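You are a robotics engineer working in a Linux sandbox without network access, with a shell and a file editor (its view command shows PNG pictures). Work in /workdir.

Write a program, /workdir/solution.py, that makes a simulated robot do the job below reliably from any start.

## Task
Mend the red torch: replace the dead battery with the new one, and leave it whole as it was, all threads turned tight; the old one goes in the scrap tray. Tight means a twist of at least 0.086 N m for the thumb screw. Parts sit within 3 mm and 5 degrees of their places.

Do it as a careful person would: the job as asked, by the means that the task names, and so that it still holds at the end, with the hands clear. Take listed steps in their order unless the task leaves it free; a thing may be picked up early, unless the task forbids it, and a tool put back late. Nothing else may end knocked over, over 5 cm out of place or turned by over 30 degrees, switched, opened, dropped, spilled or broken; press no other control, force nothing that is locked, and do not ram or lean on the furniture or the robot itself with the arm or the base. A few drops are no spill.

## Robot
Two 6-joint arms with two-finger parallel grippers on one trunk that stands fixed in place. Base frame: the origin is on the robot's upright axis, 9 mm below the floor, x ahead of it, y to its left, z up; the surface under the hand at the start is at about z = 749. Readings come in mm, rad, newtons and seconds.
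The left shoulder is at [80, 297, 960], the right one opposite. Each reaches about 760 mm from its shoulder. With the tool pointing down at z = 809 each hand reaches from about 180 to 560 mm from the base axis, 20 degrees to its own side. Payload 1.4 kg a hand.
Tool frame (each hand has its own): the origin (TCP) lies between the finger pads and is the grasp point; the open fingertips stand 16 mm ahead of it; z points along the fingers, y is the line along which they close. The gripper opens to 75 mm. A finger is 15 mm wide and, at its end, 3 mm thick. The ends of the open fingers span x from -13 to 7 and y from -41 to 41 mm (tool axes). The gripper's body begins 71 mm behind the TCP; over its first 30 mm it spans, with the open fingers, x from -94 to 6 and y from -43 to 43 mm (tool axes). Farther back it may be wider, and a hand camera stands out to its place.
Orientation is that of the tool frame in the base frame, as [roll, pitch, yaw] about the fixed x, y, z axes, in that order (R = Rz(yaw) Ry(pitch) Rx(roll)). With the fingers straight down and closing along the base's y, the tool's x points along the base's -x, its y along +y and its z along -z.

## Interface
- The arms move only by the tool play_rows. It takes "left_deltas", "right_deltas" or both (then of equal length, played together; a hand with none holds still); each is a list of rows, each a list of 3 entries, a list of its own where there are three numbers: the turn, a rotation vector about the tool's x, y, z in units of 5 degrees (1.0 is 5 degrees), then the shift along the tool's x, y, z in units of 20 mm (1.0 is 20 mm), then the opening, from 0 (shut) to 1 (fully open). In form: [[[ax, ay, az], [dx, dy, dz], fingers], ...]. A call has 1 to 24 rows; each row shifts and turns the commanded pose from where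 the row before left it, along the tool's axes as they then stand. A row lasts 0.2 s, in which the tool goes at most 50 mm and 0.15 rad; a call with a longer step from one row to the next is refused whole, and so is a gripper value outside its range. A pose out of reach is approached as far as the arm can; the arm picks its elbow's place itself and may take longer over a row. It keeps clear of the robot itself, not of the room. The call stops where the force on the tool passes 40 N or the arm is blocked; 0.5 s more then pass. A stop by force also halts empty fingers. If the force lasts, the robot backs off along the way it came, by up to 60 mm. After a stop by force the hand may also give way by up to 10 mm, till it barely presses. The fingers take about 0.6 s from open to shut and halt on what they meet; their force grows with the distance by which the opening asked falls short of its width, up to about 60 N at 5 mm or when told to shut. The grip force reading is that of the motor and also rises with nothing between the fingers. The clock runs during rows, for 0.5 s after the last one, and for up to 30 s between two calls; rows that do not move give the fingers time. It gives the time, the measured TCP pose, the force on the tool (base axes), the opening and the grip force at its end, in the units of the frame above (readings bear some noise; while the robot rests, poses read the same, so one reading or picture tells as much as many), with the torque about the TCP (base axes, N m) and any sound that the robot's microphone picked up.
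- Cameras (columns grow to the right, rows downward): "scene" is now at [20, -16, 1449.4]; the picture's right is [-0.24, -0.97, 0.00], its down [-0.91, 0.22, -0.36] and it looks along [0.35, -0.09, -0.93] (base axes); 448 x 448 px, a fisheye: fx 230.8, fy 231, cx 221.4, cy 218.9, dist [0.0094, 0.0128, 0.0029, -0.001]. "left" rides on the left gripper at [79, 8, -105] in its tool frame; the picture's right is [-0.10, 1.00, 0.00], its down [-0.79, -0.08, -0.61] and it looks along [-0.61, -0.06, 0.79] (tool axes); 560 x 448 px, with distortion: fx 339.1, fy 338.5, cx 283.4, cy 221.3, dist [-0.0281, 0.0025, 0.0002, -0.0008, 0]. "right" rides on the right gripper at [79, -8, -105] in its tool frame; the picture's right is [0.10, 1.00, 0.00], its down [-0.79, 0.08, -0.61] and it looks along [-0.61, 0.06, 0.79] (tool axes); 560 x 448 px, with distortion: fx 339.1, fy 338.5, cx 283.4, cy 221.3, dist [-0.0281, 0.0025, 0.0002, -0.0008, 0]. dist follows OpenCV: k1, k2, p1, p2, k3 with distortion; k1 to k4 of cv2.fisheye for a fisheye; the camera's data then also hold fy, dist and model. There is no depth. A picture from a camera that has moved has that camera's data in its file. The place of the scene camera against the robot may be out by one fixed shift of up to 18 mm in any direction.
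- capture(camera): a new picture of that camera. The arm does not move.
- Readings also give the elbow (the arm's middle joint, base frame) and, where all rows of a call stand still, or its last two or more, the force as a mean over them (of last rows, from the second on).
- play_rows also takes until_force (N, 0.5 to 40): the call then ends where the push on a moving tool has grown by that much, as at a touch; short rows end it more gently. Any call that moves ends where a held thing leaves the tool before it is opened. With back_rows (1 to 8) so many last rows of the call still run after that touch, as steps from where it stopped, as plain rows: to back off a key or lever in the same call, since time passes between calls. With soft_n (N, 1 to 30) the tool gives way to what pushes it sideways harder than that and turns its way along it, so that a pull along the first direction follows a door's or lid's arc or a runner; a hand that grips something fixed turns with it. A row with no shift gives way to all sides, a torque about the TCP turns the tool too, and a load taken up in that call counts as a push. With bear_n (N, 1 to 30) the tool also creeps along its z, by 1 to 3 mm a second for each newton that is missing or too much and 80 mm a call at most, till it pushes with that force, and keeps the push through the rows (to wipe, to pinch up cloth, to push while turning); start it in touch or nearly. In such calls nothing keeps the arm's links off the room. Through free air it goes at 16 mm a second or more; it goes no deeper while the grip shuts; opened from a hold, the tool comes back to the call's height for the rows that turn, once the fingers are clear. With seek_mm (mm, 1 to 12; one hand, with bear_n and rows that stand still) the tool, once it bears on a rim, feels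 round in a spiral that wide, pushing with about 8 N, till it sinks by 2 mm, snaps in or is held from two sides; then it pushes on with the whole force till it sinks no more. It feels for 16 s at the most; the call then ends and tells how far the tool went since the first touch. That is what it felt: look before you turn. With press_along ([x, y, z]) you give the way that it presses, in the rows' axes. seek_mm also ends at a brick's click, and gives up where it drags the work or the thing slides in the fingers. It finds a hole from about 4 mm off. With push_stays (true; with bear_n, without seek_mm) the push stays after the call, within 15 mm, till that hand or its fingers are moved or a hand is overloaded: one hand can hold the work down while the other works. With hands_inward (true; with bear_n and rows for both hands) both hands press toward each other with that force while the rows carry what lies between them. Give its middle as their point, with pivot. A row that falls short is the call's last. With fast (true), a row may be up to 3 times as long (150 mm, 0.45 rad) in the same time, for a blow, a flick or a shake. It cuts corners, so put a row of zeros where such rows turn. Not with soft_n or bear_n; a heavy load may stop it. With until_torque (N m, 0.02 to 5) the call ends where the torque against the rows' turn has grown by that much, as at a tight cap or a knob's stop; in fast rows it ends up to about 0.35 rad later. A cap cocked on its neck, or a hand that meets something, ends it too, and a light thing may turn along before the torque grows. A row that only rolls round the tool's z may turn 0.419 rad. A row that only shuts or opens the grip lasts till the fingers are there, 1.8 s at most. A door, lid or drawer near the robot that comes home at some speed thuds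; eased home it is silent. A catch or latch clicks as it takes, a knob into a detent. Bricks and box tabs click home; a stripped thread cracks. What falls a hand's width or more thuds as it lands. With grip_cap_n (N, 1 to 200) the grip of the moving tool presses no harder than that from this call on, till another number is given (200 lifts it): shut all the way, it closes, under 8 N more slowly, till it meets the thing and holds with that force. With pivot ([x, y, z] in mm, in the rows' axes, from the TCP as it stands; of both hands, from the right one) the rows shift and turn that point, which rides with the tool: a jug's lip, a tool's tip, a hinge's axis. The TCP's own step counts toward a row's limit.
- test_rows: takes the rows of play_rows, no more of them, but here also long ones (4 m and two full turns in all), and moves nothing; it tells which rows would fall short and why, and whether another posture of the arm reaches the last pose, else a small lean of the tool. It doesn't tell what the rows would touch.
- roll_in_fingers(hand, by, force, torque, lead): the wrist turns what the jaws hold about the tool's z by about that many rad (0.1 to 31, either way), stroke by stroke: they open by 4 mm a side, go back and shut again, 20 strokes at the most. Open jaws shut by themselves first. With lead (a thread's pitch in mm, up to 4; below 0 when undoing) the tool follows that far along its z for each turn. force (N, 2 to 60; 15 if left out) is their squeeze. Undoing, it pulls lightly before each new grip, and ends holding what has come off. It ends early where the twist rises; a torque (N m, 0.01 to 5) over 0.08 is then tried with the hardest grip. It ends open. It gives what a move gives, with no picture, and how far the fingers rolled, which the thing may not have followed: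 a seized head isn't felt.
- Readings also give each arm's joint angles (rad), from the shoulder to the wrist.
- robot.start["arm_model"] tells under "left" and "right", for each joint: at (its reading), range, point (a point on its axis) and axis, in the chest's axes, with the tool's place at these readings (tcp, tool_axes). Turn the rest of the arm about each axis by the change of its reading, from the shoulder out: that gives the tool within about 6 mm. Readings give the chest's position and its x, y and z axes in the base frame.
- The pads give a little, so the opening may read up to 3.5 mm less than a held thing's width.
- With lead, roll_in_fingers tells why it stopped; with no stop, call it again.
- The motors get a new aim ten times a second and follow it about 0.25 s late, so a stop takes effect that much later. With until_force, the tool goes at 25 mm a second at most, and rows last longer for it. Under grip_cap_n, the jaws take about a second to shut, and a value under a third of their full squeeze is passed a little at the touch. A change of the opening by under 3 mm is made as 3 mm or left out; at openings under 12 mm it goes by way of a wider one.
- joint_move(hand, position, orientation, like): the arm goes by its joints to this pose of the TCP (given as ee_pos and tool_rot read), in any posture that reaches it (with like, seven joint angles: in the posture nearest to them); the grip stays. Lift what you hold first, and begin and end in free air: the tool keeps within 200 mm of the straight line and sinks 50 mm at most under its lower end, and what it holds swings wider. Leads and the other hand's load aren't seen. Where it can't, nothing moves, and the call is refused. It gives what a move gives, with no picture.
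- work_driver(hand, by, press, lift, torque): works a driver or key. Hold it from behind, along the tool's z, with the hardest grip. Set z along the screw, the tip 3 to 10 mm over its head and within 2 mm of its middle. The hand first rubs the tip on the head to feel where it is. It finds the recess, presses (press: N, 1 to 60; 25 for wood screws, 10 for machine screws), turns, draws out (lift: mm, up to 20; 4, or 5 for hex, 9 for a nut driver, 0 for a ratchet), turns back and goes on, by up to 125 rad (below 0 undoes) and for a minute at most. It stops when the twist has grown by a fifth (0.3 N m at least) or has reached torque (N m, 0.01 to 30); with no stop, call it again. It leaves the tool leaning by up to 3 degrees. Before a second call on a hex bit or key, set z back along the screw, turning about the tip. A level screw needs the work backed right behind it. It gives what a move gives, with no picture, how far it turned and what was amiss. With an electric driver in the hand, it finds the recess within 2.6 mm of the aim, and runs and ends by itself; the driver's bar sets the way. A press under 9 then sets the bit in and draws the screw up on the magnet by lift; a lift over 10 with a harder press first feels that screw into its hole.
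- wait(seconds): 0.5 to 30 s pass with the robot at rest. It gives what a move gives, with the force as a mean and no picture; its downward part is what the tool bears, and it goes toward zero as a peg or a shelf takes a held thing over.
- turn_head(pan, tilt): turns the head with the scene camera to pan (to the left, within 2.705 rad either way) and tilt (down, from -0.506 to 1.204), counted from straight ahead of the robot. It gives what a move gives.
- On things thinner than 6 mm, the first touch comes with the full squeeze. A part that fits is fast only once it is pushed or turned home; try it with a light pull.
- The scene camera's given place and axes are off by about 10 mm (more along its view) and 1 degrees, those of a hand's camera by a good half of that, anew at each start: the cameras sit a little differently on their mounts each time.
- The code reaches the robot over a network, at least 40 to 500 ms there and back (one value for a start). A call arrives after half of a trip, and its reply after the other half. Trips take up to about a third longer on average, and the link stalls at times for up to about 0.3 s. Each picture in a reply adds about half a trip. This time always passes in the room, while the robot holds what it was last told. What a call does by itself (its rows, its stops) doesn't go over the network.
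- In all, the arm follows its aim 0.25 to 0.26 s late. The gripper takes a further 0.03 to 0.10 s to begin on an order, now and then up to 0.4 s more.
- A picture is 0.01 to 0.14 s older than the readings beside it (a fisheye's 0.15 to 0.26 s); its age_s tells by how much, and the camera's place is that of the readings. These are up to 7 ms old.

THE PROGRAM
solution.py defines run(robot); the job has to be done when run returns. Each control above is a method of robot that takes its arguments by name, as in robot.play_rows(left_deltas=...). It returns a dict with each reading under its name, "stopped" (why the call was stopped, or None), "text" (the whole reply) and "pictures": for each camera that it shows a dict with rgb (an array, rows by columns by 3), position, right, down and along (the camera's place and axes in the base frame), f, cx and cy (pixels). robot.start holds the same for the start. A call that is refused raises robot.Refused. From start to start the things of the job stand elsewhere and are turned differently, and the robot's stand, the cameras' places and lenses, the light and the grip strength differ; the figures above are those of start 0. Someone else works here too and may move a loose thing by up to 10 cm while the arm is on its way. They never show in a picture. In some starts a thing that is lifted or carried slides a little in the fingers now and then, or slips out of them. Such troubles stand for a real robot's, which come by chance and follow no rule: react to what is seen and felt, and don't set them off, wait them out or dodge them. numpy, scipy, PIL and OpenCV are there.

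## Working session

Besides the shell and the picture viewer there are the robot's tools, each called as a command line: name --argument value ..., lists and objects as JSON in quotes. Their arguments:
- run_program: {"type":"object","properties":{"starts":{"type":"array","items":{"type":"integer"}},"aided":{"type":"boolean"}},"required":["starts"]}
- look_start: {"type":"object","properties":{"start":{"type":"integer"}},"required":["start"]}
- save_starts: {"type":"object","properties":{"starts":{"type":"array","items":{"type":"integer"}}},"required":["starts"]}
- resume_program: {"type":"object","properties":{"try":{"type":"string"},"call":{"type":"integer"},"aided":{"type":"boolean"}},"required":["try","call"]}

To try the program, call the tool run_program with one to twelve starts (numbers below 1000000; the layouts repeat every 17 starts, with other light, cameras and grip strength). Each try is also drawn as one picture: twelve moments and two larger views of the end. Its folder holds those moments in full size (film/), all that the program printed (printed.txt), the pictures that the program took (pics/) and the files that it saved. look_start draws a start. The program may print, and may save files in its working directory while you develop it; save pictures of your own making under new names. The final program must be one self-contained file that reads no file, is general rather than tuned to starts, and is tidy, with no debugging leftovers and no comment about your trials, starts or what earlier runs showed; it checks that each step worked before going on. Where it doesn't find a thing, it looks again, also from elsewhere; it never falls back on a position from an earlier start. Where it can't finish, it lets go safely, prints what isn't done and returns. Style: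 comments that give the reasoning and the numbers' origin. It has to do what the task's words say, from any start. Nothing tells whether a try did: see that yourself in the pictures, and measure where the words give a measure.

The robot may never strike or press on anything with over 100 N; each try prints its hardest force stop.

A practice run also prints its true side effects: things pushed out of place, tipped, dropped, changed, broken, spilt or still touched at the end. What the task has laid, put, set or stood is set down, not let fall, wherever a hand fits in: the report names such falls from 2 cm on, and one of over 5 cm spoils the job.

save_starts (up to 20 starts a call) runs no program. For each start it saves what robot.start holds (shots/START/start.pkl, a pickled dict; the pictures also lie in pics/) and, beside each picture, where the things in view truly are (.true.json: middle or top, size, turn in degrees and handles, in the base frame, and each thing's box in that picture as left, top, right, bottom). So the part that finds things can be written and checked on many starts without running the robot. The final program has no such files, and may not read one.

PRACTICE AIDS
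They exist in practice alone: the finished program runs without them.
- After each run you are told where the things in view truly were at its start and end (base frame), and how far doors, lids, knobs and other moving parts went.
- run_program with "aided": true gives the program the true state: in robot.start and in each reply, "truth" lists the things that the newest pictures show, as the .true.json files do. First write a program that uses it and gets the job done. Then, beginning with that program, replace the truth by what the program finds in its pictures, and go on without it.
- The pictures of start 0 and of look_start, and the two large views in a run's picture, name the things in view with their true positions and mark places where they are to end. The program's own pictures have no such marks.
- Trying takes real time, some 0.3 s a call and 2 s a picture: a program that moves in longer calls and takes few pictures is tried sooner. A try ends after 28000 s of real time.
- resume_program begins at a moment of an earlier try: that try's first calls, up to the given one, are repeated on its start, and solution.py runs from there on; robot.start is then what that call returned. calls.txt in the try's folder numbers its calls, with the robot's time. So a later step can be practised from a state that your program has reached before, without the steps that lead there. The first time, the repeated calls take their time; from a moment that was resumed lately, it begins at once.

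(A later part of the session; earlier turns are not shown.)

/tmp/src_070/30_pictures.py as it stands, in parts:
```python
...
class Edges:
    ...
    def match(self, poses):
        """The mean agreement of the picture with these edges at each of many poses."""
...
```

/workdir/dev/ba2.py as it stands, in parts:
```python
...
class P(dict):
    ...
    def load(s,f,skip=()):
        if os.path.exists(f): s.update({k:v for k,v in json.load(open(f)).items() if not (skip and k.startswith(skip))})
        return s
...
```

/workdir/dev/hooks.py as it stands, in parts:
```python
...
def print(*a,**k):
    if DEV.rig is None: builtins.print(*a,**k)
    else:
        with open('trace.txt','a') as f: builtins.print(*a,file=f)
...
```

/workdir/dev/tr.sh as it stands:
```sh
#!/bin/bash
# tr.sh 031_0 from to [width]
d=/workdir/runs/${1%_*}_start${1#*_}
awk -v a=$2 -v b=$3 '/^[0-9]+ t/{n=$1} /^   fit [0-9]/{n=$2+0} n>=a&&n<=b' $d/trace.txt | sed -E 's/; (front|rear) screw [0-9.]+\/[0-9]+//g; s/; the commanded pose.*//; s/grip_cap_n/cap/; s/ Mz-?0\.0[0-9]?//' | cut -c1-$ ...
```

run_program --starts '[0,1,5,8,9,109,176,184,220]' --aided true

```text
start 0: the program ran to its end; ended at 1209 s after 709 calls; force stops 0; side effects: none; picture: runs/070_start0/film.png
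truly, at the start (base frame, mm): new battery middle [600.0, -52.0, 764.0], turned -117.0 degrees; case cover middle [442.0, 164.0, 809.0], turned -51.0 degrees; grip clip middle [456.0, 222.0, 793.0], turned -51.0 degrees; thumb screw middle [366.0, 234.0, 808.0], turned -51.0 degrees; scrap tray top [459.0, -76.0, 753.0], turned -51.0 degrees; torch body middle [442.0, 164.0, 786.0], turned -51.0 degrees; scrap tray middle [459.0, -76.0, 762.0], turned -51.0 degrees; leaflet middle [694.0, 335.0, 882.0], turned -57.0 degrees; brown mailer right lid wing middle [196.0, 575.0, 751.0], turned to 0.0 degrees (shut 90.0, open 0.0)
truly, at the end (base frame, mm): case cover middle [441.0, 164.0, 809.0], turned -50.0 degrees; grip clip middle [455.0, 222.0, 793.0], turned -50.0 degrees; thumb screw middle [366.0, 234.0, 808.0], turned -155.0 degrees; thumb screw middle [456.0, 124.0, 808.0], turned -178.0 degrees; dead battery middle [458.0, -76.0, 768.0], turned -51.0 degrees; scrap tray top [459.0, -76.0, 753.0], turned -51.0 degrees; brown mailer right lid wing middle [196.0, 575.0, 751.0], turned to 0.0 degrees (shut 90.0, open 0.0); scrap tray middle [459.0, -76.0, 762.0], turned -51.0 degrees; brown mailer lid middle [136.0, 649.0, 751.0], turned to -0.0 degrees (shut 90.0, open 0.0); brown mailer back wall middle [73.0, 597.0, 751.0], turned to -0.0 degrees (shut 90.0, open 0.0); torch body middle [441.0, 164.0, 786.0], turned -51.0 degrees; brown mailer tuck flap middle [196.0, 698.0, 751.0], turned to -0.0 degrees (shut 90.0, open 0.0); brown mailer middle [9.0, 544.0, 751.0], turned -51.0 degrees; leaflet middle [694.0, 335.0, 882.0], turned -57.0 degrees; leaflet middle [334.0, 831.0, 882.0], turned -51.0 degrees; brown mailer front wall middle [-55.0, 492.0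, 751.0], turned to 0.0 degrees (shut 90.0, open 0.0)
truly, parts that move: brown mailer right lid wing turns from 90 (shut) to 0 (open) degrees: 0 at the start, 0 to 0 on the way, 0 at the end; brown mailer lid turns from 90 (shut) to 0 (open) degrees: -0 at the start, -0 to -0 on the way, -0 at the end; brown mailer back wall turns from 90 (shut) to 0 (open) degrees: -0 at the start, -0 to -0 on the way, -0 at the end; brown mailer front wall turns from 90 (shut) to 0 (open) degrees: 0 at the start, 0 to 0 on the way, 0 at the end; brown mailer right inner wall turns from 90 (shut) to 0 (open) degrees: -0 at the start, -0 to -0 on the way, -0 at the end; brown mailer right back ear turns from 90 (shut) to 0 (open) degrees: 0 at the start, 0 to 0 on the way, 0 at the end; brown mailer tuck flap turns from 90 (shut) to 0 (open) degrees: -0 at the start, -0 to -0 on the way, -0 at the end; brown mailer right wall top turns from 90 (shut) to 0 (open) degrees: -0 at the start, -0 to -0 on the way, -0 at the end
274 the dead battery has tipped over

start 1: the program ran to its end; ended at 534 s after 316 calls; force stops 0; side effects: wt cover on the floor; wt grip on the floor; picture: runs/070_start1/film.png
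truly, at the start (base frame, mm): new battery middle [636.0, 26.0, 747.0], turned -160.0 degrees; case cover middle [467.0, 171.0, 791.0], turned -47.0 degrees; grip clip middle [477.0, 230.0, 775.0], turned -47.0 degrees; thumb screw middle [387.0, 235.0, 790.0], turned -47.0 degrees; thumb screw middle [484.0, 132.0, 790.0], turned -47.0 degrees; scrap tray top [500.0, -67.0, 736.0], turned -47.0 degrees; torch body middle [467.0, 171.0, 769.0], turned -47.0 degrees; scrap tray middle [500.0, -67.0, 744.0], turned -47.0 degrees; leaflet middle [627.0, 430.0, 864.0], turned -44.0 degrees
truly, at the end (base frame, mm): new battery middle [636.0, 26.0, 747.0], turned -160.0 degrees; side lamp middle [551.0, 279.0, 736.0], turned -62.0 degrees; case cover middle [243.0, -205.0, 4.0], turned -140.0 degrees; battery keeper middle [302.0, 453.0, 737.0], turned -47.0 degrees; grip clip middle [479.0, -132.0, 1.0], turned 132.0 degrees; dead battery middle [435.0, 186.0, 770.0], turned -47.0 degrees; scrap tray top [500.0, -67.0, 736.0], turned -47.0 degrees; torch body middle [468.0, 172.0, 769.0], turned -47.0 degrees; leaflet middle [627.0, 430.0, 864.0], turned -44.0 degrees; scrap tray middle [500.0, -67.0, 744.0], turned -47.0 degrees; brown mailer right lid wing middle [194.0, 565.0, 733.0], turned to 0.0 degrees (shut 90.0, open 0.0)
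truly, parts that move: brown mailer lid turns from 90 (shut) to 0 (open) degrees: -0 at the start, -0 to -0 on the way, -0 at the end; brown mailer back wall turns from 90 (shut) to 0 (open) degrees: -0 at the start, -0 to -0 on the way, -0 at the end; brown mailer tuck flap turns from 90 (shut) to 0 (open) degrees: -0 at the start, -0 to -0 on the way, -0 at the end; brown mailer front wall turns from 90 (shut) to 0 (open) degrees: 0 at the start, 0 to 0 on the way, 0 at the end; brown mailer left lid wing turns from 90 (shut) to 0 (open) degrees: 0 at the start, 0 to 0 on the way, 0 at the end; brown mailer right inner wall turns from 90 (shut) to 0 (open) degrees: -0 at the start, -0 to -0 on the way, -0 at the end; brown mailer right lid wing turns from 90 (shut) to 0 (open) degrees: 0 at the start, 0 to 0 on the way, 0 at the end; brown mailer right back ear turns from 90 (shut) to 0 (open) degrees: 0 at the start, 0 to 0 on the way, 0 at the end
251 the right arm is out of reach
268 the right arm is out of reach
298 the right arm is out of reach
316 the right arm is out of reach
FAILED RuntimeError('too many')

start 5: the program ran to its end; ended at 964 s after 700 calls; force stops 0; side effects: none; picture: runs/070_start5/film.png
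truly, at the start (base frame, mm): new battery middle [649.0, 103.0, 751.0], turned 139.0 degrees; case cover middle [395.0, 186.0, 796.0], turned -40.0 degrees; grip clip middle [398.0, 245.0, 779.0], turned -40.0 degrees; thumb screw middle [308.0, 239.0, 795.0], turned -40.0 degrees; thumb screw middle [417.0, 149.0, 795.0], turned -40.0 degrees; scrap tray top [533.0, 21.0, 740.0], turned 24.0 degrees; torch body middle [395.0, 186.0, 773.0], turned -40.0 degrees; leaflet middle [510.0, 438.0, 869.0], turned -51.0 degrees; scrap tray middle [533.0, 21.0, 749.0], turned 24.0 degrees; brown mailer right lid wing middle [75.0, 542.0, 738.0], turned to 0.0 degrees (shut 90.0, open 0.0)
truly, at the end (base frame, mm): case cover middle [395.0, 186.0, 796.0], turned -40.0 degrees; grip clip middle [397.0, 245.0, 779.0], turned -40.0 degrees; thumb screw middle [307.0, 240.0, 795.0], turned -139.0 degrees; thumb screw middle [416.0, 149.0, 795.0], turned -141.0 degrees; dead battery middle [526.0, 22.0, 755.0], turned -152.0 degrees; scrap tray top [533.0, 21.0, 740.0], turned 24.0 degrees; leaflet middle [510.0, 438.0, 869.0], turned -51.0 degrees; torch body middle [395.0, 186.0, 773.0], turned -40.0 degrees; brown mailer tuck flap middle [52.0, 663.0, 738.0], turned to -0.0 degrees (shut 90.0, open 0.0); scrap tray middle [533.0, 21.0, 749.0], turned 24.0 degrees; brown mailer lid middle [2.0, 603.0, 738.0], turned to -0.0 degrees (shut 90.0, open 0.0); brown mailer back wall middle [-50.0, 540.0, 738.0], turned to -0.0 degrees (shut 90.0, open 0.0)
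truly, parts that move: brown mailer right lid wing turns from 90 (shut) to 0 (open) degrees: 0 at the start, 0 to 0 on the way, 0 at the end; brown mailer tuck flap turns from 90 (shut) to 0 (open) degrees: -0 at the start, -0 to -0 on the way, -0 at the end; brown mailer lid turns from 90 (shut) to 0 (open) degrees: -0 at the start, -0 to -0 on the way, -0 at the end; brown mailer back wall turns from 90 (shut) to 0 (open) degrees: -0 at the start, -0 to -0 on the way, -0 at the end; brown mailer front wall turns from 90 (shut) to 0 (open) degrees: 0 at the start, 0 to 0 on the way, 0 at the end; brown mailer left lid wing turns from 90 (shut) to 0 (open) degrees: 0 at the start, 0 to 0 on the way, 0 at the end; brown mailer left back ear turns from 90 (shut) to 0 (open) degrees: 0 at the start, 0 to 0 on the way, 0 at the end
430 the cover isn't on its seat

start 8: the program ran to its end; ended at 442 s after 258 calls; force stops 0; side effects: none; picture: runs/070_start8/film.png
truly, at the start (base frame, mm): new battery middle [467.0, 218.0, 753.0], turned -5.0 degrees; case cover middle [386.0, 132.0, 797.0], turned -44.0 degrees; grip clip middle [393.0, 191.0, 781.0], turned -44.0 degrees; thumb screw middle [302.0, 192.0, 796.0], turned -44.0 degrees; thumb screw middle [405.0, 94.0, 796.0], turned -44.0 degrees; scrap tray top [581.0, -4.0, 742.0], turned -3.0 degrees; torch body middle [386.0, 132.0, 775.0], turned -44.0 degrees; leaflet middle [603.0, 346.0, 871.0], turned -47.0 degrees; scrap tray middle [581.0, -4.0, 750.0], turned -3.0 degrees
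truly, at the end (base frame, mm): new battery middle [467.0, 218.0, 753.0], turned -5.0 degrees; side lamp middle [390.0, 312.0, 742.0], turned -104.0 degrees; case cover middle [349.0, -14.0, 757.0], turned -13.0 degrees; battery keeper middle [528.0, 131.0, 743.0], turned 46.0 degrees; grip clip middle [326.0, 41.0, 749.0], turned -13.0 degrees; dead battery middle [356.0, 141.0, 780.0], turned -43.0 degrees; scrap tray top [581.0, -4.0, 742.0], turned -3.0 degrees; torch body middle [390.0, 129.0, 775.0], turned -44.0 degrees; leaflet middle [603.0, 346.0, 871.0], turned -47.0 degrees; scrap tray middle [581.0, -4.0, 750.0], turned -3.0 degrees; brown mailer tuck flap middle [77.0, 632.0, 739.0], turned to -0.0 degrees (shut 90.0, open 0.0); brown mailer lid middle [23.0, 576.0, 739.0], turned to -0.0 degrees (shut 90.0, open 0.0); leaflet middle [198.0, 781.0, 871.0], turned -44.0 degrees; brown mailer back wall middle [-33.0, 517.0, 739.0], turned to -0.0 degrees (shut 90.0, open 0.0)
truly, parts that move: brown mailer tuck flap turns from 90 (shut) to 0 (open) degrees: -0 at the start, -0 to -0 on the way, -0 at the end; brown mailer lid turns from 90 (shut) to 0 (open) degrees: -0 at the start, -0 to -0 on the way, -0 at the end; brown mailer back wall turns from 90 (shut) to 0 (open) degrees: -0 at the start, -0 to -0 on the way, -0 at the end; brown mailer right lid wing turns from 90 (shut) to 0 (open) degrees: 0 at the start, 0 to 0 on the way, 0 at the end; brown mailer front wall turns from 90 (shut) to 0 (open) degrees: 0 at the start, 0 to 0 on the way, 0 at the end; brown mailer left lid wing turns from 90 (shut) to 0 (open) degrees: 0 at the start, 0 to 0 on the way, 0 at the end
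249 m stopped in row 3 (left hand): the held thing left the tool
256 take the dead battery from where it is to where it has to go
258 take the dead battery from where it is to where it has to go
258 take the dead battery from where it is to where it has to go
FAILED RuntimeError('too many')

start 9: the program ran to its end; ended at 1007 s after 641 calls; force stops 0; side effects: none; picture: runs/070_start9/film.png
truly, at the start (base frame, mm): new battery middle [558.0, -87.0, 746.0], turned 80.0 degrees; case cover middle [398.0, 102.0, 791.0], turned -51.0 degrees; grip clip middle [412.0, 160.0, 774.0], turned -51.0 degrees; thumb screw middle [323.0, 172.0, 790.0], turned -51.0 degrees; thumb screw middle [412.0, 62.0, 790.0], turned -51.0 degrees; scrap tray top [414.0, -138.0, 735.0], turned -51.0 degrees; torch body middle [398.0, 102.0, 768.0], turned -51.0 degrees; scrap tray middle [414.0, -138.0, 744.0], turned -51.0 degrees; leaflet middle [606.0, 300.0, 864.0], turned -37.0 degrees
truly, at the end (base frame, mm): case cover middle [398.0, 101.0, 791.0], turned -51.0 degrees; grip clip middle [413.0, 159.0, 774.0], turned -51.0 degrees; thumb screw middle [323.0, 171.0, 790.0], turned -146.0 degrees; thumb screw middle [412.0, 61.0, 790.0], turned -169.0 degrees; dead battery middle [415.0, -140.0, 750.0], turned -51.0 degrees; scrap tray top [414.0, -138.0, 735.0], turned -51.0 degrees; scrap tray middle [414.0, -138.0, 744.0], turned -51.0 degrees; brown mailer right lid wing middle [154.0, 514.0, 733.0], turned to 0.0 degrees (shut 90.0, open 0.0); leaflet middle [606.0, 300.0, 864.0], turned -37.0 degrees; brown mailer tuck flap middle [154.0, 637.0, 733.0], turned to -0.0 degrees (shut 90.0, open 0.0); brown mailer lid middle [94.0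, 588.0, 733.0], turned to -0.0 degrees (shut 90.0, open 0.0); leaflet middle [293.0, 769.0, 864.0], turned -51.0 degrees; brown mailer back wall middle [31.0, 537.0, 733.0], turned to -0.0 degrees (shut 90.0, open 0.0); torch body middle [399.0, 101.0, 768.0], turned -51.0 degrees; brown mailer middle [-33.0, 484.0, 733.0], turned -51.0 degrees; brown mailer left lid wing middle [34.0, 662.0, 733.0], turned to 0.0 degrees (shut 90.0, open 0.0)
truly, parts that move: brown mailer tuck flap turns from 90 (shut) to 0 (open) degrees: -0 at the start, -0 to -0 on the way, -0 at the end; brown mailer lid turns from 90 (shut) to 0 (open) degrees: -0 at the start, -0 to -0 on the way, -0 at the end; brown mailer back wall turns from 90 (shut) to 0 (open) degrees: -0 at the start, -0 to -0 on the way, -0 at the end; brown mailer left lid wing turns from 90 (shut) to 0 (open) degrees: 0 at the start, 0 to 0 on the way, 0 at the end; brown mailer right lid wing turns from 90 (shut) to 0 (open) degrees: 0 at the start, 0 to 0 on the way, 0 at the end; brown mailer right inner wall turns from 90 (shut) to 0 (open) degrees: -0 at the start, -0 to -0 on the way, -0 at the end; brown mailer right back ear turns from 90 (shut) to 0 (open) degrees: 0 at the start, 0 to 0 on the way, 0 at the end; brown mailer left back ear turns from 90 (shut) to 0 (open) degrees: 0 at the start, 0 to 0 on the way, 0 at the end
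239  stopped in row 16 (left hand): the held thing left the tool

start 109: the program ran to its end; ended at 696 s after 520 calls; force stops 0; side effects: none; picture: runs/070_start109/film.png
truly, at the start (base frame, mm): new battery middle [569.0, -100.0, 755.0], turned -81.0 degrees; case cover middle [427.0, 72.0, 800.0], turned -45.0 degrees; grip clip middle [436.0, 131.0, 784.0], turned -45.0 degrees; thumb screw middle [345.0, 134.0, 799.0], turned -45.0 degrees; scrap tray top [465.0, -166.0, 744.0], turned -45.0 degrees; torch body middle [427.0, 72.0, 777.0], turned -45.0 degrees; scrap tray middle [465.0, -166.0, 753.0], turned -45.0 degrees; leaflet middle [616.0, 268.0, 873.0], turned -57.0 degrees
truly, at the end (base frame, mm): case cover middle [430.0, 70.0, 800.0], turned -46.0 degrees; grip clip middle [439.0, 129.0, 784.0], turned -45.0 degrees; thumb screw middle [348.0, 132.0, 802.0], turned -137.0 degrees; thumb screw middle [393.0, 70.0, 814.0], turned -81.0 degrees; dead battery middle [466.0, -168.0, 759.0], turned -46.0 degrees; scrap tray top [465.0, -166.0, 744.0], turned -45.0 degrees; torch body middle [430.0, 70.0, 777.0], turned -46.0 degrees; scrap tray middle [465.0, -166.0, 753.0], turned -45.0 degrees; leaflet middle [616.0, 268.0, 873.0], turned -57.0 degrees
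truly, parts that move: brown mailer tuck flap turns from 90 (shut) to 0 (open) degrees: -0 at the start, -0 to -0 on the way, -0 at the end; brown mailer lid turns from 90 (shut) to 0 (open) degrees: -0 at the start, -0 to -0 on the way, -0 at the end; brown mailer back wall turns from 90 (shut) to 0 (open) degrees: -0 at the start, -0 to -0 on the way, -0 at the end; brown mailer left lid wing turns from 90 (shut) to 0 (open) degrees: 0 at the start, 0 to 0 on the way, 0 at the end; brown mailer right lid wing turns from 90 (shut) to 0 (open) degrees: 0 at the start, 0 to 0 on the way, 0 at the end; brown mailer right inner wall turns from 90 (shut) to 0 (open) degrees: -0 at the start, -0 to -0 on the way, -0 at the end; brown mailer right back ear turns from 90 (shut) to 0 (open) degrees: 0 at the start, 0 to 0 on the way, 0 at the end; brown mailer front wall turns from 90 (shut) to 0 (open) degrees: 0 at the start, 0 to 0 on the way, 0 at the end
464 the front screw isn't where it was
508 the front screw isn't where it was
512 the front screw isn't where it was
516 the front screw isn't where it was
520 the front screw isn't where it was
FAILED RuntimeError('too many')

start 176: the program ran to its end; ended at 916 s after 653 calls; force stops 0; side effects: none; picture: runs/070_start176/film.png
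truly, at the start (base frame, mm): new battery middle [613.0, 79.0, 749.0], turned -63.0 degrees; case cover middle [405.0, 107.0, 793.0], turned -47.0 degrees; grip clip middle [416.0, 166.0, 777.0], turned -47.0 degrees; thumb screw middle [326.0, 173.0, 792.0], turned -47.0 degrees; thumb screw middle [421.0, 68.0, 792.0], turned -47.0 degrees; scrap tray top [435.0, -131.0, 738.0], turned -47.0 degrees; torch body middle [405.0, 107.0, 770.0], turned -47.0 degrees; scrap tray middle [435.0, -131.0, 746.0], turned -47.0 degrees; leaflet middle [601.0, 364.0, 866.0], turned -51.0 degrees
truly, at the end (base frame, mm): case cover middle [404.0, 108.0, 793.0], turned -48.0 degrees; grip clip middle [415.0, 166.0, 777.0], turned -47.0 degrees; thumb screw middle [421.0, 68.0, 792.0], turned -142.0 degrees; dead battery middle [433.0, -131.0, 753.0], turned -47.0 degrees; scrap tray top [435.0, -131.0, 738.0], turned -47.0 degrees; scrap tray middle [435.0, -131.0, 746.0], turned -47.0 degrees; leaflet middle [601.0, 364.0, 866.0], turned -51.0 degrees; brown mailer lid middle [73.0, 575.0, 735.0], turned to -0.0 degrees (shut 90.0, open 0.0); leaflet middle [261.0, 767.0, 866.0], turned -47.0 degrees; brown mailer back wall middle [13.0, 520.0, 735.0], turned to -0.0 degrees (shut 90.0, open 0.0); torch body middle [405.0, 108.0, 770.0], turned -47.0 degrees; brown mailer middle [-48.0, 464.0, 735.0], turned -47.0 degrees; brown mailer left lid wing middle [9.0, 645.0, 735.0], turned to 0.0 degrees (shut 90.0, open 0.0)
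truly, parts that move: brown mailer tuck flap turns from 90 (shut) to 0 (open) degrees: -0 at the start, -0 to -0 on the way, -0 at the end; brown mailer lid turns from 90 (shut) to 0 (open) degrees: -0 at the start, -0 to -0 on the way, -0 at the end; brown mailer back wall turns from 90 (shut) to 0 (open) degrees: -0 at the start, -0 to -0 on the way, -0 at the end; brown mailer left lid wing turns from 90 (shut) to 0 (open) degrees: 0 at the start, 0 to 0 on the way, 0 at the end; brown mailer right lid wing turns from 90 (shut) to 0 (open) degrees: 0 at the start, 0 to 0 on the way, 0 at the end; brown mailer right inner wall turns from 90 (shut) to 0 (open) degrees: -0 at the start, -0 to -0 on the way, -0 at the end; brown mailer right back ear turns from 90 (shut) to 0 (open) degrees: 0 at the start, 0 to 0 on the way, 0 at the end; brown mailer front wall turns from 90 (shut) to 0 (open) degrees: 0 at the start, 0 to 0 on the way, 0 at the end

start 184: the program ran to its end; ended at 884 s after 505 calls; force stops 0; side effects: wt grip is still touched; picture: runs/070_start184/film.png
truly, at the start (base frame, mm): new battery middle [608.0, -30.0, 746.0], turned 146.0 degrees; case cover middle [401.0, 120.0, 790.0], turned -42.0 degrees; grip clip middle [407.0, 180.0, 774.0], turned -42.0 degrees; thumb screw middle [316.0, 178.0, 789.0], turned -42.0 degrees; thumb screw middle [421.0, 83.0, 789.0], turned -42.0 degrees; scrap tray top [453.0, -115.0, 735.0], turned -42.0 degrees; torch body middle [401.0, 120.0, 767.0], turned -42.0 degrees; scrap tray middle [453.0, -115.0, 743.0], turned -42.0 degrees; leaflet middle [631.0, 258.0, 863.0], turned -27.0 degrees
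truly, at the end (base frame, mm): case cover middle [406.0, 115.0, 790.0], turned -42.0 degrees; grip clip middle [415.0, 171.0, 776.0], turned -42.0 degrees; dead battery middle [453.0, -115.0, 750.0], turned -42.0 degrees; scrap tray top [453.0, -115.0, 735.0], turned -42.0 degrees; torch body middle [406.0, 115.0, 767.0], turned -42.0 degrees; leaflet middle [631.0, 258.0, 863.0], turned -27.0 degrees; scrap tray middle [453.0, -115.0, 743.0], turned -42.0 degrees
truly, parts that move: brown mailer tuck flap turns from 90 (shut) to 0 (open) degrees: -0 at the start, -0 to -0 on the way, -0 at the end; brown mailer lid turns from 90 (shut) to 0 (open) degrees: -0 at the start, -0 to -0 on the way, -0 at the end; brown mailer back wall turns from 90 (shut) to 0 (open) degrees: -0 at the start, -0 to -0 on the way, -0 at the end; brown mailer right lid wing turns from 90 (shut) to 0 (open) degrees: 0 at the start, 0 to 0 on the way, 0 at the end; brown mailer right inner wall turns from 90 (shut) to 0 (open) degrees: -0 at the start, -0 to -0 on the way, -0 at the end; brown mailer front wall turns from 90 (shut) to 0 (open) degrees: 0 at the start, 0 to 0 on the way, 0 at the end; brown mailer left lid wing turns from 90 (shut) to 0 (open) degrees: 0 at the start, 0 to 0 on the way, 0 at the end; brown mailer left back ear turns from 90 (shut) to 0 (open) degrees: 0 at the start, 0 to 0 on the way, 0 at the end
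273  stopped in row 8 (right hand): the held thing left the tool
374 m stopped in row 9 (left hand): the held thing left the tool
451 the right arm is out of reach
458 the right arm is out of reach
477 the right arm is out of reach
505 the right arm is out of reach
FAILED RuntimeError('too many')

start 220: the program ran to its end; ended at 366 s after 246 calls; force stops 0; side effects: none; picture: runs/070_start220/film.png
truly, at the start (base frame, mm): new battery middle [599.0, -186.0, 762.0], turned 76.0 degrees; case cover middle [455.0, -59.0, 807.0], turned -83.0 degrees; grip clip middle [498.0, -18.0, 790.0], turned -83.0 degrees; thumb screw middle [429.0, 41.0, 806.0], turned -83.0 degrees; scrap tray top [340.0, -270.0, 751.0], turned -83.0 degrees; scrap tray middle [340.0, -270.0, 760.0], turned -83.0 degrees; brown mailer right outer wall middle [309.0, 381.0, 749.0], turned to -0.0 degrees (shut 90.0, open 0.0); brown mailer right wall top middle [313.0, 346.0, 749.0], turned to -0.0 degrees (shut 90.0, open 0.0); brown mailer right front ear middle [226.0, 384.0, 749.0], turned to -0.0 degrees (shut 90.0, open 0.0); torch body middle [455.0, -59.0, 784.0], turned -83.0 degrees; brown mailer middle [295.0, 495.0, 749.0], turned -83.0 degrees; brown mailer right back ear middle [388.0, 403.0, 749.0], turned to 0.0 degrees (shut 90.0, open 0.0); brown mailer front wall middle [213.0, 485.0, 749.0], turned to 0.0 degrees (shut 90.0, open 0.0); brown mailer right inner wall middle [317.0, 313.0, 749.0], turned to -0.0 degrees (shut 90.0, open 0.0); brown mailer back wall middle [378.0, 505.0, 749.0], turned to -0.0 degrees (shut 90.0, open 0.0); brown mailer right lid wing middle [470.0, 420.0, 749.0], turned to 0.0 degrees (shut 90.0, open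 0.0)
truly, at the end (base frame, mm): new battery middle [599.0, -186.0, 762.0], turned 76.0 degrees; case cover middle [455.0, -60.0, 807.0], turned -83.0 degrees; grip clip middle [498.0, -18.0, 792.0], turned -83.0 degrees; scrap tray top [340.0, -270.0, 751.0], turned -83.0 degrees; torch body middle [455.0, -60.0, 784.0], turned -83.0 degrees; scrap tray middle [340.0, -270.0, 760.0], turned -83.0 degrees; leaflet middle [747.0, 5.0, 880.0], turned -87.0 degrees; brown mailer right inner wall middle [317.0, 313.0, 749.0], turned to -0.0 degrees (shut 90.0, open 0.0); brown mailer right wall top middle [313.0, 346.0, 749.0], turned to -0.0 degrees (shut 90.0, open 0.0)
truly, parts that move: brown mailer right outer wall turns from 90 (shut) to 0 (open) degrees: -0 at the start, -0 to -0 on the way, -0 at the end; brown mailer right wall top turns from 90 (shut) to 0 (open) degrees: -0 at the start, -0 to -0 on the way, -0 at the end; brown mailer right front ear turns from 90 (shut) to 0 (open) degrees: -0 at the start, -0 to -0 on the way, -0 at the end; brown mailer right back ear turns from 90 (shut) to 0 (open) degrees: 0 at the start, 0 to 0 on the way, 0 at the end; brown mailer front wall turns from 90 (shut) to 0 (open) degrees: 0 at the start, 0 to 0 on the way, 0 at the end; brown mailer right inner wall turns from 90 (shut) to 0 (open) degrees: -0 at the start, -0 to -0 on the way, -0 at the end; brown mailer back wall turns from 90 (shut) to 0 (open) degrees: -0 at the start, -0 to -0 on the way, -0 at the end; brown mailer right lid wing turns from 90 (shut) to 0 (open) degrees: 0 at the start, 0 to 0 on the way, 0 at the end
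241 m stopped in row 9 (left hand): the held thing left the tool
244 the left arm is out of reach
245 the left arm is out of reach
246 the left arm is out of reach
FAILED RuntimeError('too many')
```

```bash
cd /workdir && cat dev/t.sh; dev/t.sh 070_1 244 270 230
```

```text
#!/bin/bash
/workdir/dev/tr.sh $1 $2 $3 400 | sed -E "s/[(),']//g; s/ t[0-9]+//; s/ +/ /g; s/cradle [0-9.]+\/[0-9]+ (\[[^]]*\]).*/cr \1/; s/ z[0-9.]+//; s/(^| |\[)(-?)0\./\1\2./g" | grep -v 'not in view cradle' | if [ -z "$R" ]; then sed -E "s/ r\[[^]]*\]//"; else cat; fi | cut -c1-${4:-120}
 fit 244r .80 cr [-1.0 .2 2.0 .1 .0 -.2]
245 R4 tip[-91.1 -5.8 68.2] push[.1 .6 .1] o0.0 g37 
 fit 246r .65 cr [.7 .2 .9 -.2 -.0 -.2]
247 R1 tip[-91.9 -3.7 63.7] push[.0 -.8 -.1] o0.0 g37 
248 R1 tip[-92.1 -4.3 62.5] push[-.1 .5 -.0] o0.0 g37 
249 R9 tip[-93.5 -9.0 51.0] push[.7 .6 -15.1] o0.0 g37 
250 R2 tip[-92.4 -8.4 51.8] push[-.2 -.6 2.0] o0.0 g36 
251 R4 tip[-86.0 -103.5 27.9] push[-3.6 3.7 14.6] o0.0 g36 
Trying to put the dead battery in the scrap tray: the right arm is out of reach.
 > at play < drive < press < pressing < __enter__ < unseat_battery < fetch < scrap
== SNAP 251 trouble 547 s
252 L1 tip[-32.1 -1.5 41.6] push[-.0 -.0 .1] o43.7 g53 
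253 L2 tip[-32.1 -1.6 41.6] push[-.0 -.0 .1] o57.7 g0 
254 L2 tip[-31.0 -.8 86.3] push[-.2 -.0 .3] o57.7 g0 
255 L2 tip[-30.6 -.0 86.6] push[-.0 -.1 .1] o65.5 g0 
256 L3 tip[-29.4 .2 137.1] push[.1 .1 -.2] o65.5 g0 
257 R2 tip[-88.9 -100.5 31.7] push[-1.7 4.4 9.0] o8.1 g0 
258 R3 tip[-72.2 -133.7 25.2] push[-3.1 3.2 10.5] o8.1 g0 
 > slid -.44
 > plan dead battery left 0 24 0 0 0 33 196 -125 0
259 R3 tip[-53.9 -171.1 21.4] push[-4.0 5.1 9.2] o8.1 g0 
260 R21 tip[285.1 -362.9 256.2] push[-1.1 11.3 -21.8] o74.9 g0 {heard: thud thud thud}
261 L3 tip[-32.2 -1.2 88.2] push[-.0 -.1 -.2] o53.6 g0 
 fit 262l .97 cr [-.2 -1.3 -.5 -.1 .1 .0]
263 L2 tip[-31.5 -2.0 60.5] push[.1 .2 -.6] o53.6 g0 
 fit 264l .91 cr [.2 -1.2 .1 -.1 -.0 -.1]
265 L2 tip[-32.8 -1.9 41.6] push[-.2 -.1 .1] o53.6 g0 
 > hold 15 -95.3 -18.1 62.3 -121.0 17.6 -9.8
266 L2 tip[-32.9 -.5 70.7] push[.2 .1 .2] o53.6 g0 
267 L6 tip[-33.2 66.9 86.2] push[.0 -.2 .2] o53.6 g0 
268 R21 tip[295.1 -332.5 256.9] push[48.2 46.2 -24.0] o0.0 g35 
Trying to put the dead battery in the scrap tray: the right arm is out of reach.
 > at play < drive < follow < travel < unseat_battery < fetch < scrap
== SNAP 268 trouble 570 s
269 L2 tip[-32.3 67.4 85.1] push[-.3 -.1 .7] o61.6 g0 
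270 L3 tip[-32.1 66.0 134.9] push[.0 .0 .0] o61.6 g0 
 > slid -.39
 > plan dead battery left 0 24 0 0 0 33 196 -125 0
```

```bash
cd /workdir && cat dev/hooks.py; python3 - <<'EOF'
import pickle
for r,cs in (('1',(251,268)),('184',(451,458)),('220',(241,244)),('8',(249,))):
    L=pickle.load(open(f'runs/070_start{r}/log.pkl','rb'))
    for c in cs:
        e=L[c-1]
        print(r,c,type(e),[k for k in e] if isinstance(e,dict) else len(e))
    break
EOF
```

```text
# development hooks
import pickle, os, base64, zlib, traceback, time
np.set_printoptions(precision=2, suppress=True, linewidth=200)
class DEV:
    log=[]; n=0; verbose=True; truth={}; snaps={}; draw=True; out='.'; t0=time.time(); torch=None; rig=None
import builtins
def print(*a,**k):
    if DEV.rig is None: builtins.print(*a,**k)
    else:
        with open('trace.txt','a') as f: builtins.print(*a,file=f)
def ff(v,d=1): return ' '.join(f'{x:.{d}f}' for x in v)
def dev_truth(reply):
    for t in reply.get('truth') or []:
        if 'centre' in t: DEV.truth[t['name']]=t
    if DEV.torch is None and 'case cover' in DEV.truth:
        t=DEV.truth['case cover'];DEV.torch=shift(*t['centre'][:2],t['foot_top_z'][0])@turn('z',t['yaw'])@shift(0,-14.5,-40)
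def dev_state(b):
    d=dict(b.__dict__);d['shape']={n:[k for k,v in globals().items() if v is s][0] for n,s in b.shape.items()}
    return pickle.dumps(d)
def dev_restore(b,blob):
    d=pickle.loads(blob);d['shape']={n:globals().get(k,SCREW) for n,k in d['shape'].items()};b.__dict__.update(d)
def dev_call(rig,control,k,o):
    DEV.n+=1;dev_truth(o);o=dict(o);o['n']=DEV.n
    o['pictures']={c:{a:(None if a=='rgb' else v) for a,v in p.items()}|{'key':p['rgb'][200,200:208].tobytes()} for c,p in (o.get('pictures') or {}).items()}
    if control=='capture': o['belief']=zlib.compress(dev_state(rig.belief))
    else: o['arms']={a.hand:(a.command,a.lag,a.pose) for a in rig.arms}
    DEV.log.append((control,k,o))
    if control=='capture' or not DEV.verbose: return
    for h in [h for h in SIDE if h+'_deltas' in k or k.get('hand')==h] or ['left']:
        a=getattr(rig,h);T=a.pose;R=a.base[:3,:3];r=rig.readings
        e=Rotation.from_matrix((T@turn('y',180))[:3,:3]).as_euler('ZYX',degrees=True)*[1,-1,1]
        extra={a:b for a,b in o.items() if not a.startswith(('left','right','chest','head','clock','text','pictures','truth','stopped in','stops so','arms')) and b is not None and a!='n'}
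        opt=' '.join(f'{a}={b}' for a,b in k.items() if not a.endswith('deltas') and a!='hand')
        print(f"{DEV.n} t{r['clock']:.0f} {h[0].upper()}{len(k.get(h+'_deltas',[])) or control} {opt} tip[{ff(apply(T,TIP*UP))}] r[{ff(e)}] push[{ff(a.push)}] Mz{r[h+'_moment'][2]} o{r[h+'_opening']} g{r[h+'_grip_force']:.0f}",extra or '')
def dev_spot(name,L):
    if DEV.verbose: print('   spot',name,'; '.join(f'{s:.2f} [{ff(T[:3,3],0)} {yaw_of(T):.0f} l{lean_of(T):.0f}]' for s,T in L[:3]))
def dev_fit(b,pic,names,m,d,share,enough):
    found,poses,z=m.found,m.poses,m.z
    if enough>1: return
    if m.count<8:
        if DEV.verbose: print("   fit: not in view",names[0])
        return
    if DEV.verbose: print(f"   fit {DEV.n}{pic.camera[0]} {share:.2f}{'' if share>=enough else ' NO'} z{norm(z):.1f}",'; '.join(f"{n} {e.agreement(T):.2f}/{len(e)}"+(f" [{ff(x)}]" if i==0 else '') for i,(n,e,T,x) in enumerate(zip(names,found,poses,d.reshape(-1,6)))))
    if not DEV.draw: return
    s=2
    if not hasattr(pic,'im'): pic.im=cv2.resize(np.clip(255*(np.maximum(pic.rgb[...,::-1],0)/255.)**.8,0,255).astype(np.uint8),None,fx=s,fy=s,interpolation=cv2.INTER_CUBIC);pic.n=DEV.n
    for E,T in zip(found,poses):
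        if not len(E): continue
        r,t,_=E.residuals(T,2.);u=(pic.project(apply(T,E.points))+.5)*s-.5
        for a,m,c in zip(u,r,t):
            cv2.circle(pic.im,tuple(np.rint(a*16).astype(int)),16,(255,0,255) if share<enough else (0,255,0) if abs(m)<.6 and c>.12 else (0,255,255) if abs(m)<1.2 and c>.12 else (255,128,0),-1,cv2.LINE_AA,4)
    cv2.imwrite(f'{DEV.out}/fit_{pic.n:04d}.jpg',pic.im[::-1,::-1],[cv2.IMWRITE_JPEG_QUALITY,80])
def dev_save():
    pickle.dump(DEV.log,open('log.pkl','wb'));pickle.dump(DEV.snaps,open('snaps.pkl','wb'))
def dev_snap(tag=''):
    rig=DEV.rig
    if rig is None: return
    print('== SNAP',DEV.n,tag,f'({time.time()-DEV.t0:.0f} s)')
    if DEV.n in DEV.snaps: return
    DEV.snaps[DEV.n]=zlib.compress(pickle.dumps((dev_state(rig.belief),{h:{k:v for k,v in getattr(rig,h).__dict__.items() if k not in('rig','belief')} for h in SIDE},rig.readings|{'pictures':{}},DEV.torch,rig.bench.__dict__|{'lost':rig.lost})))
def dev_resume(rig,resume):
    st,arms,readings,DEV.torch,rig.bench.__dict__=pickle.loads(zlib.decompress(base64.b64decode(resume[1])));DEV.n=resume[0]
    dev_restore(rig.belief,st);rig.lost=rig.bench.__dict__.pop('lost',set())
    if rig.bench.votes.shape[0]<50: rig.bench.grid=Bench().grid;rig.bench.votes=np.pad(rig.bench.votes,((0,27),(4,0)))
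    if not hasattr(rig.bench,'leaflets'): rig.bench.find_leaflets()
    for a in rig.arms: a.__dict__.update(arms[a.hand]);a.held_width=a.held_width or a.held and PARTS[a.held].width
def dev_say(*a): print('   >',*[ff(x) if isinstance(x,np.ndarray) and x.ndim==1 else ff(to_vector(x)) if isinstance(x,np.ndarray) else round(float(x),2) if isinstance(x,(float,np.floating)) else x for x in a])
def dev_true(*names):
    if DEV.rig is None: return
    for t in DEV.rig.readings.get('truth') or []:
        if 'centre' in t and any(n in t['name'] for n in names):
            T=inv(DEV.torch)@shift(*t['centre']);print('    true',t['name'],ff(T[:3,3]),'yaw',round(wrap(t.get('yaw',0)-yaw_of(DEV.torch))),'tilt',t.get('tilt'),ff(np.array(t.get('foot_top_z',[0,0]))-DEV.torch[2,3],0))
def dev_trouble(e,tries):
    builtins.print(DEV.n,str(e).split(';')[0][-60:]);print('   > at',' < '.join(f.name for f in traceback.extract_tb(e.__traceback__)[:0:-1]));dev_snap('trouble')
    if tries>=3 and 'left the tool' not in str(e): raise RuntimeError('too many')
def dev_step(what):
    dev_snap(str([s[0] for s in STEPS].index(what)+1)+' '+' '.join(what.split()[2:]))
def run(robot):
    rig=DEV.rig=Rig(robot);DEV.log.append(('start',{},dict(robot.start)))
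    try:
        DEV.step=0
        if RESUME and robot.start['clock']>1:
            r=min(RESUME,key=lambda r:sum(norm(np.array(pickle.loads(zlib.decompress(base64.b64decode(r[1])))[2][k])-robot.start[k]) for k in('left_ee_pos','right_ee_pos')))
            dev_resume(rig,r);DEV.step=r[2];dev_snap(f'{DEV.step} resumed')
        dev_truth(robot.start)
        main(rig,rig.belief,rig.left,rig.right)
    except Exception as e: builtins.print("FAILED",repr(e));print(' < '.join(f'{f.name}:{f.lineno}' for f in traceback.extract_tb(e.__traceback__)[::-1]))
    finally: dev_snap('end');dev_save()
1 251 <class 'tuple'> 3
1 268 <class 'tuple'> 3
```

```bash
cd /workdir && cat > dev/msg.py <<'EOF'
import pickle,sys,re
for a in sys.argv[1:]:
    r,cs=a.split(':');L=pickle.load(open(f"/workdir/runs/{r.replace('_','_start')}/log.pkl",'rb'))
    for c in cs.split(','):
        e=[x for x in L if x[2].get('n')==int(c)][0];h='left' if 'left_deltas' in e[1] else 'right'
        print(r,c,re.sub(r'\s+',' ',e[2]['text'].split('clock')[0])[:420],'| q',[round(v*57.3) for v in e[2][h+'_joint angles']],e[2][h+'_ee_pos'])
EOF
python3 dev/msg.py 070_1:249,250,251,260,268 070_184:451,458 070_220:241,244,245 070_8:249; dev/t.sh 070_1 232 243 200; grep -n "> hold" runs/070_start1/trace.txt
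```

```text
070_1 249  | q [71, 63, 0, 76, -9, 124, -62] [372.0, 221.8, 799.4]
070_1 250  | q [71, 63, 0, 74, -6, 124, -63] [373.3, 221.7, 800.3]
070_1 251  | q [74, 54, 0, 88, 9, 122, -55] [308.2, 154.2, 774.7]
070_1 260  | q [9, 15, 0, 82, 76, 106, 3] [383.1, -291.1, 1003.8]
070_1 268  | q [15, 30, 0, 66, 87, 115, 1] [411.4, -275.6, 1002.3]
070_184 451  | q [50, 37, 0, 133, -41, 87, 87] [311.8, 89.3, 787.6]
070_184 458  | q [50, 38, 0, 134, -37, 87, 86] [305.9, 77.7, 768.8]
070_220 241  | q [43, 73, 0, 15, 80, 80, -43] [451.4, -63.1, 860.9]
070_220 244  | q [42, 73, 0, 8, 87, 80, -44] [449.3, -51.8, 893.0]
070_220 245  | q [41, 73, 0, 8, 87, 80, -43] [454.3, -45.1, 891.2]
070_8 249  | q [31, 27, 0, 98, 46, 86, -12] [377.2, 107.1, 862.2]
232 L2 tip[-33.1 .5 58.7] push[-.2 -.2 .6] o54.1 g0 
 fit 233l .97 cr [-.7 .2 -.1 -.0 -.0 .0]
234 L2 tip[-32.1 .4 42.0] push[.0 -.0 -.1] o54.1 g0 
 > hold 15 -95.5 -18.1 62.3 -121.0 17.7 -9.8
235 L2 tip[-30.3 1.7 71.4] push[-.2 -.1 .6] o54.1 g0 
236 L6 tip[-33.3 71.5 86.6] push[.2 -.1 .0] o54.1 g0 
237 R22 tip[-113.1 -60.2 121.0] push[-.0 1.1 -.1] o0.0 g36 
238 L5 tip[-32.2 -.1 64.9] push[-.3 -.1 1.0] o54.1 g0 
 fit 239l .98 cr [-.4 -.8 -.1 -.1 -.0 -.0]
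240 L1 tip[-32.8 -.7 58.1] push[.2 .1 -.4] o54.1 g0 
241 L2 tip[-32.3 .7 41.5] push[.0 .0 .1] o54.1 g0 
242 L1 tip[-31.8 -.2 41.7] push[.1 .1 -.1] o54.1 g0 
243 L2 cap=50 tip[-31.8 -.9 41.8] push[-.1 .0 .0] o43.7 g53 
310:   > hold 15 -95.5 -18.1 62.3 -121.0 17.7 -9.8
347:   > hold 15 -95.3 -18.1 62.3 -121.0 17.6 -9.8
365:   > hold 15 -95.3 -18.2 62.2 -121.0 17.6 -9.8
407:   > hold 15 -95.2 -18.1 62.1 -121.0 17.5 -9.7
```

```bash
cd /workdir && python3 - <<'EOF'
import pickle,re
for r,cs in (('1',(250,251,268)),('184',(451,)),('220',(244,))):
    L=pickle.load(open(f'runs/070_start{r}/log.pkl','rb'))
    for c in cs:
        e=[x for x in L if x[2].get('n')==c][0]
        t=e[2]['text'];print(r,c,[l[:400] for l in t.split('\n') if not re.match(r'(left|right|chest|head|clock|truth)',l)])
EOF
sed -i "s/re.sub(r'\\\\s+',' ',e\[2\]\['text'\].split('clock')\[0\])\[:420\]/[l[:400] for l in e[2]['text'].split('\\\\n') if not re.match('left|right|chest|head|clock|truth|stop.*(so far|in)',l)]/" dev/msg.py
```

```text
1 250 []
1 251 []
1 268 []
184 451 []
220 244 []
```

```bash
cd /workdir && python3 - <<'EOF'
import pickle,re
for r,cs in (('1',(250,251,268)),('184',(451,)),('220',(244,))):
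    L=pickle.load(open(f'runs/070_start{r}/log.pkl','rb'))
    for c in cs:
        e=[x for x in L if x[2].get('n')==c][0]
        t=e[2]['text'];print(r,c,[l[:500] for l in t.split('\n') if 'reach' in l or 'short' in l or 'row' in l and 'brown' not in l])
EOF
```

```text
1 250 []
1 251 []
1 268 ['right hand out of reach, approached as far as the arm can: row 3 (row 3: joint 4 at its end (1 is at the shoulder); short by 9.0 mm and 0.052 rad)']
184 451 ["right hand out of reach, approached as far as the arm can: row 1 (row 1: the arm would meet the robot's body; short by 6.0 mm and 0.017 rad)"]
220 244 ['left hand out of reach, approached as far as the arm can: row 1 (row 1: joint 3, 4 at its end (1 is at the shoulder); short by 33.0 mm and 0.087 rad)']
```

```bash
cd /workdir && cat > dev/msg.py <<'EOF'
import pickle,sys,re
for a in sys.argv[1:]:
    r,cs=a.split(':');L=pickle.load(open(f"/workdir/runs/{r.replace('_','_start')}/log.pkl",'rb'))
    for c in cs.split(','):
        e=[x for x in L if x[2].get('n')==int(c)][0];h='left' if 'left_deltas' in e[1] else 'right'
        print(r,c,len(e[1][h+'_deltas']),[l[-260:] for l in e[2]['text'].split('\n') if 'reach' in l or 'stopped' in l],'q',[round(v*57.3) for v in e[2][h+'_joint angles']],e[2][h+'_ee_pos'])
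EOF
python3 dev/msg.py 070_1:249,298 070_184:458,477,505 070_220:241,245; cat dev/cmdchk.py | head -30; cat dev/lib.py | head -40
```

```text
070_1 249 9 ["right hand out of reach, approached as far as the arm can: row 9 (row 9: the arm would meet the robot's body; short by 14.0 mm and 0.035 rad)"] q [71, 63, 0, 76, -9, 124, -62] [372.0, 221.8, 799.4]
070_1 298 4 [] q [74, 55, 0, 85, 11, 121, -54] [311.0, 159.5, 775.0]
070_184 458 3 ["right hand out of reach, approached as far as the arm can: row 1 (row 1: the arm would meet the robot's body; short by 16.0 mm and 0.07 rad)"] q [50, 38, 0, 134, -37, 87, 86] [305.9, 77.7, 768.8]
070_184 477 4 ["right hand out of reach, approached as far as the arm can: row 2 (row 2: the arm would meet the robot's body; short by 21.0 mm and 0.0 rad)"] q [50, 35, 0, 135, -37, 86, 87] [303.3, 74.1, 781.1]
070_184 505 4 ["right hand out of reach, approached as far as the arm can: row 1 (row 1: the arm would meet the robot's body; short by 7.0 mm and 0.017 rad)"] q [51, 35, 0, 131, -45, 86, 89] [329.4, 116.3, 829.7]
070_220 241 12 ['stopped in row 9 (left hand): the held thing left the tool; the commanded pose is now the measured one'] q [43, 73, 0, 15, 80, 80, -43] [451.4, -63.1, 860.9]
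070_220 245 20 ['left hand out of reach, approached as far as the arm can: row 1 (row 1: joint 3, 4 at its end (1 is at the shoulder); short by 30.0 mm and 0.07 rad)'] q [41, 73, 0, 8, 87, 80, -43] [454.3, -45.1, 891.2]
import pickle,sys,numpy as np
from scipy.spatial.transform import Rotation as Rot
np.set_printoptions(precision=2,suppress=True,linewidth=160)
L=pickle.load(open(sys.argv[1],'rb'))
h='left'
def pose(o): return np.array(o[h+'_ee_pos']),Rot.from_euler('xyz',o[h+'_tool_rot']).as_matrix()
p,R=pose(L[0][2])
for i,(n,k,o) in enumerate(L):
    if n=='play_rows' and h+'_deltas' in k:
        for a,d,g in k[h+'_deltas']:
            p=p+R@np.array(d)*20; R=R@Rot.from_rotvec(np.radians(np.array(a)*5)).as_matrix()
        pm,Rm=pose(o)
        if i%3==0: print(i,pm-p,np.degrees(Rot.from_matrix(Rm@R.T).as_rotvec()))
print(L[49][0],L[49][2].keys(), L[49][2]['text'])
"""development: the program's own code, and the pictures of a run with the belief at that time"""
import sys,glob,json,pickle,zlib,cv2,numpy as np
for f in sorted(glob.glob('/workdir/src/*.py')): exec(compile(open(f).read(),f,'exec'))
exec(open('/workdir/dev/hooks.py').read());DEV.draw=False;DEV.out='/tmp'
def rundir(run):
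    r,_,s=run.partition('_');return sorted(glob.glob(f'/workdir/runs/{r}_start{s or "*"}'))[0]
class V: pass
def views(run,ns=None):
    out=[];d0=rundir(run);L=[(k,o) for n,k,o in pickle.load(open(d0+'/log.pkl','rb')) if n=='capture']
    files={}
    if not os.path.exists(d0+'/keys.pkl'):
        for f in glob.glob(d0+'/pics/*.png'): files[cv2.imread(f)[200,200:208,::-1].tobytes()]=f
        try: pickle.dump(files,open(d0+'/keys.pkl','wb'))
        except Exception: pass
    else: files=pickle.load(open(d0+'/keys.pkl','rb'))
    for k,o in L:
        if ns is None or o['n'] in ns:
            v=V();v.h=k['camera'];d=dict(o['pictures'][v.h]);d['rgb']=cv2.imread(files[d['key']])[...,::-1]
            v.pic=Picture(d,v.h);v.raw=d['rgb'];v.i=o['n'];v.run=run;v.truth=o.get('truth')
            v.b=Belief();dev_restore(v.b,zlib.decompress(o['belief']));out.append(v)
    return out
def truth(s):
    T={}
    for c in ('scene','left','right'):
        for t in json.load(open(f'/workdir/shots/{s}/pics/000_{c}.true.json'))['things']:
            if 'centre' in t: T[t['name']]=t
    return T
def torchframe(s):
    t=truth(s)['case cover'];return shift(*t['centre'][:2],t['foot_top_z'][0])@turn('z',t['yaw'])@shift(0,-14.5,-40)
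BAT=[(267,1,-66),(221,39,-113),(196,71,39),(97,123,-6),(213,32,98),(248,114,179),(163,147,-16),(222,-7,-36),(-1,133,39),(248,20,131),(232,173,-61),(173,90,110),(218,79,148),(220,128,46),(254,42,-172),(223,-13,-17),(144,142,159)]
def fake(s):
    r=V();r.start=pickle.load(open(f'/workdir/shots/{s}/start.pkl','rb'));rig=Rig(r);b=rig.belief;T=torchframe(s);s0=[k for k in (s,s%17,170+s%17,204+s%17) if 'scrap tray' in truth(k)][0];t=truth(s0)['scrap tray'];T0=torchframe(s0)
    add(b,'cradle',CRADLE,T,LYING,None);add(b,'body',BODY,shift(0,0,SPLIT),LYING)
    for n in ('cover','lamp','keeper','dead battery'): add(b,n,PARTS[n].shape,PARTS[n].seat,LYING,'body')
    add(b,'clip',CLIP,CLIP_SEAT,LYING,'cover')
    for n in SCREWS: add(b,n,SCREW,SCREWS[n],LYING,'cover')
    add(b,'block',BLOCK,shift(-209.5,95,0),LYING)
    add(b,'tray',TRAY,inv(T0)@shift(*t['centre'][:2],T0[2,3])@turn('z',t['yaw']),LYING)
    add(b,'new battery',BATTERY,shift(*BAT[s%17][:2])@turn('z',BAT[s%17][2]),LYING)
    x,y,_=np.moveaxis(rig.bench.grid,-1,0);rig.bench.votes=pickle.load(open('/workdir/dev/votes.pkl','rb'))[s%17];rig.bench.find_leaflets()
```

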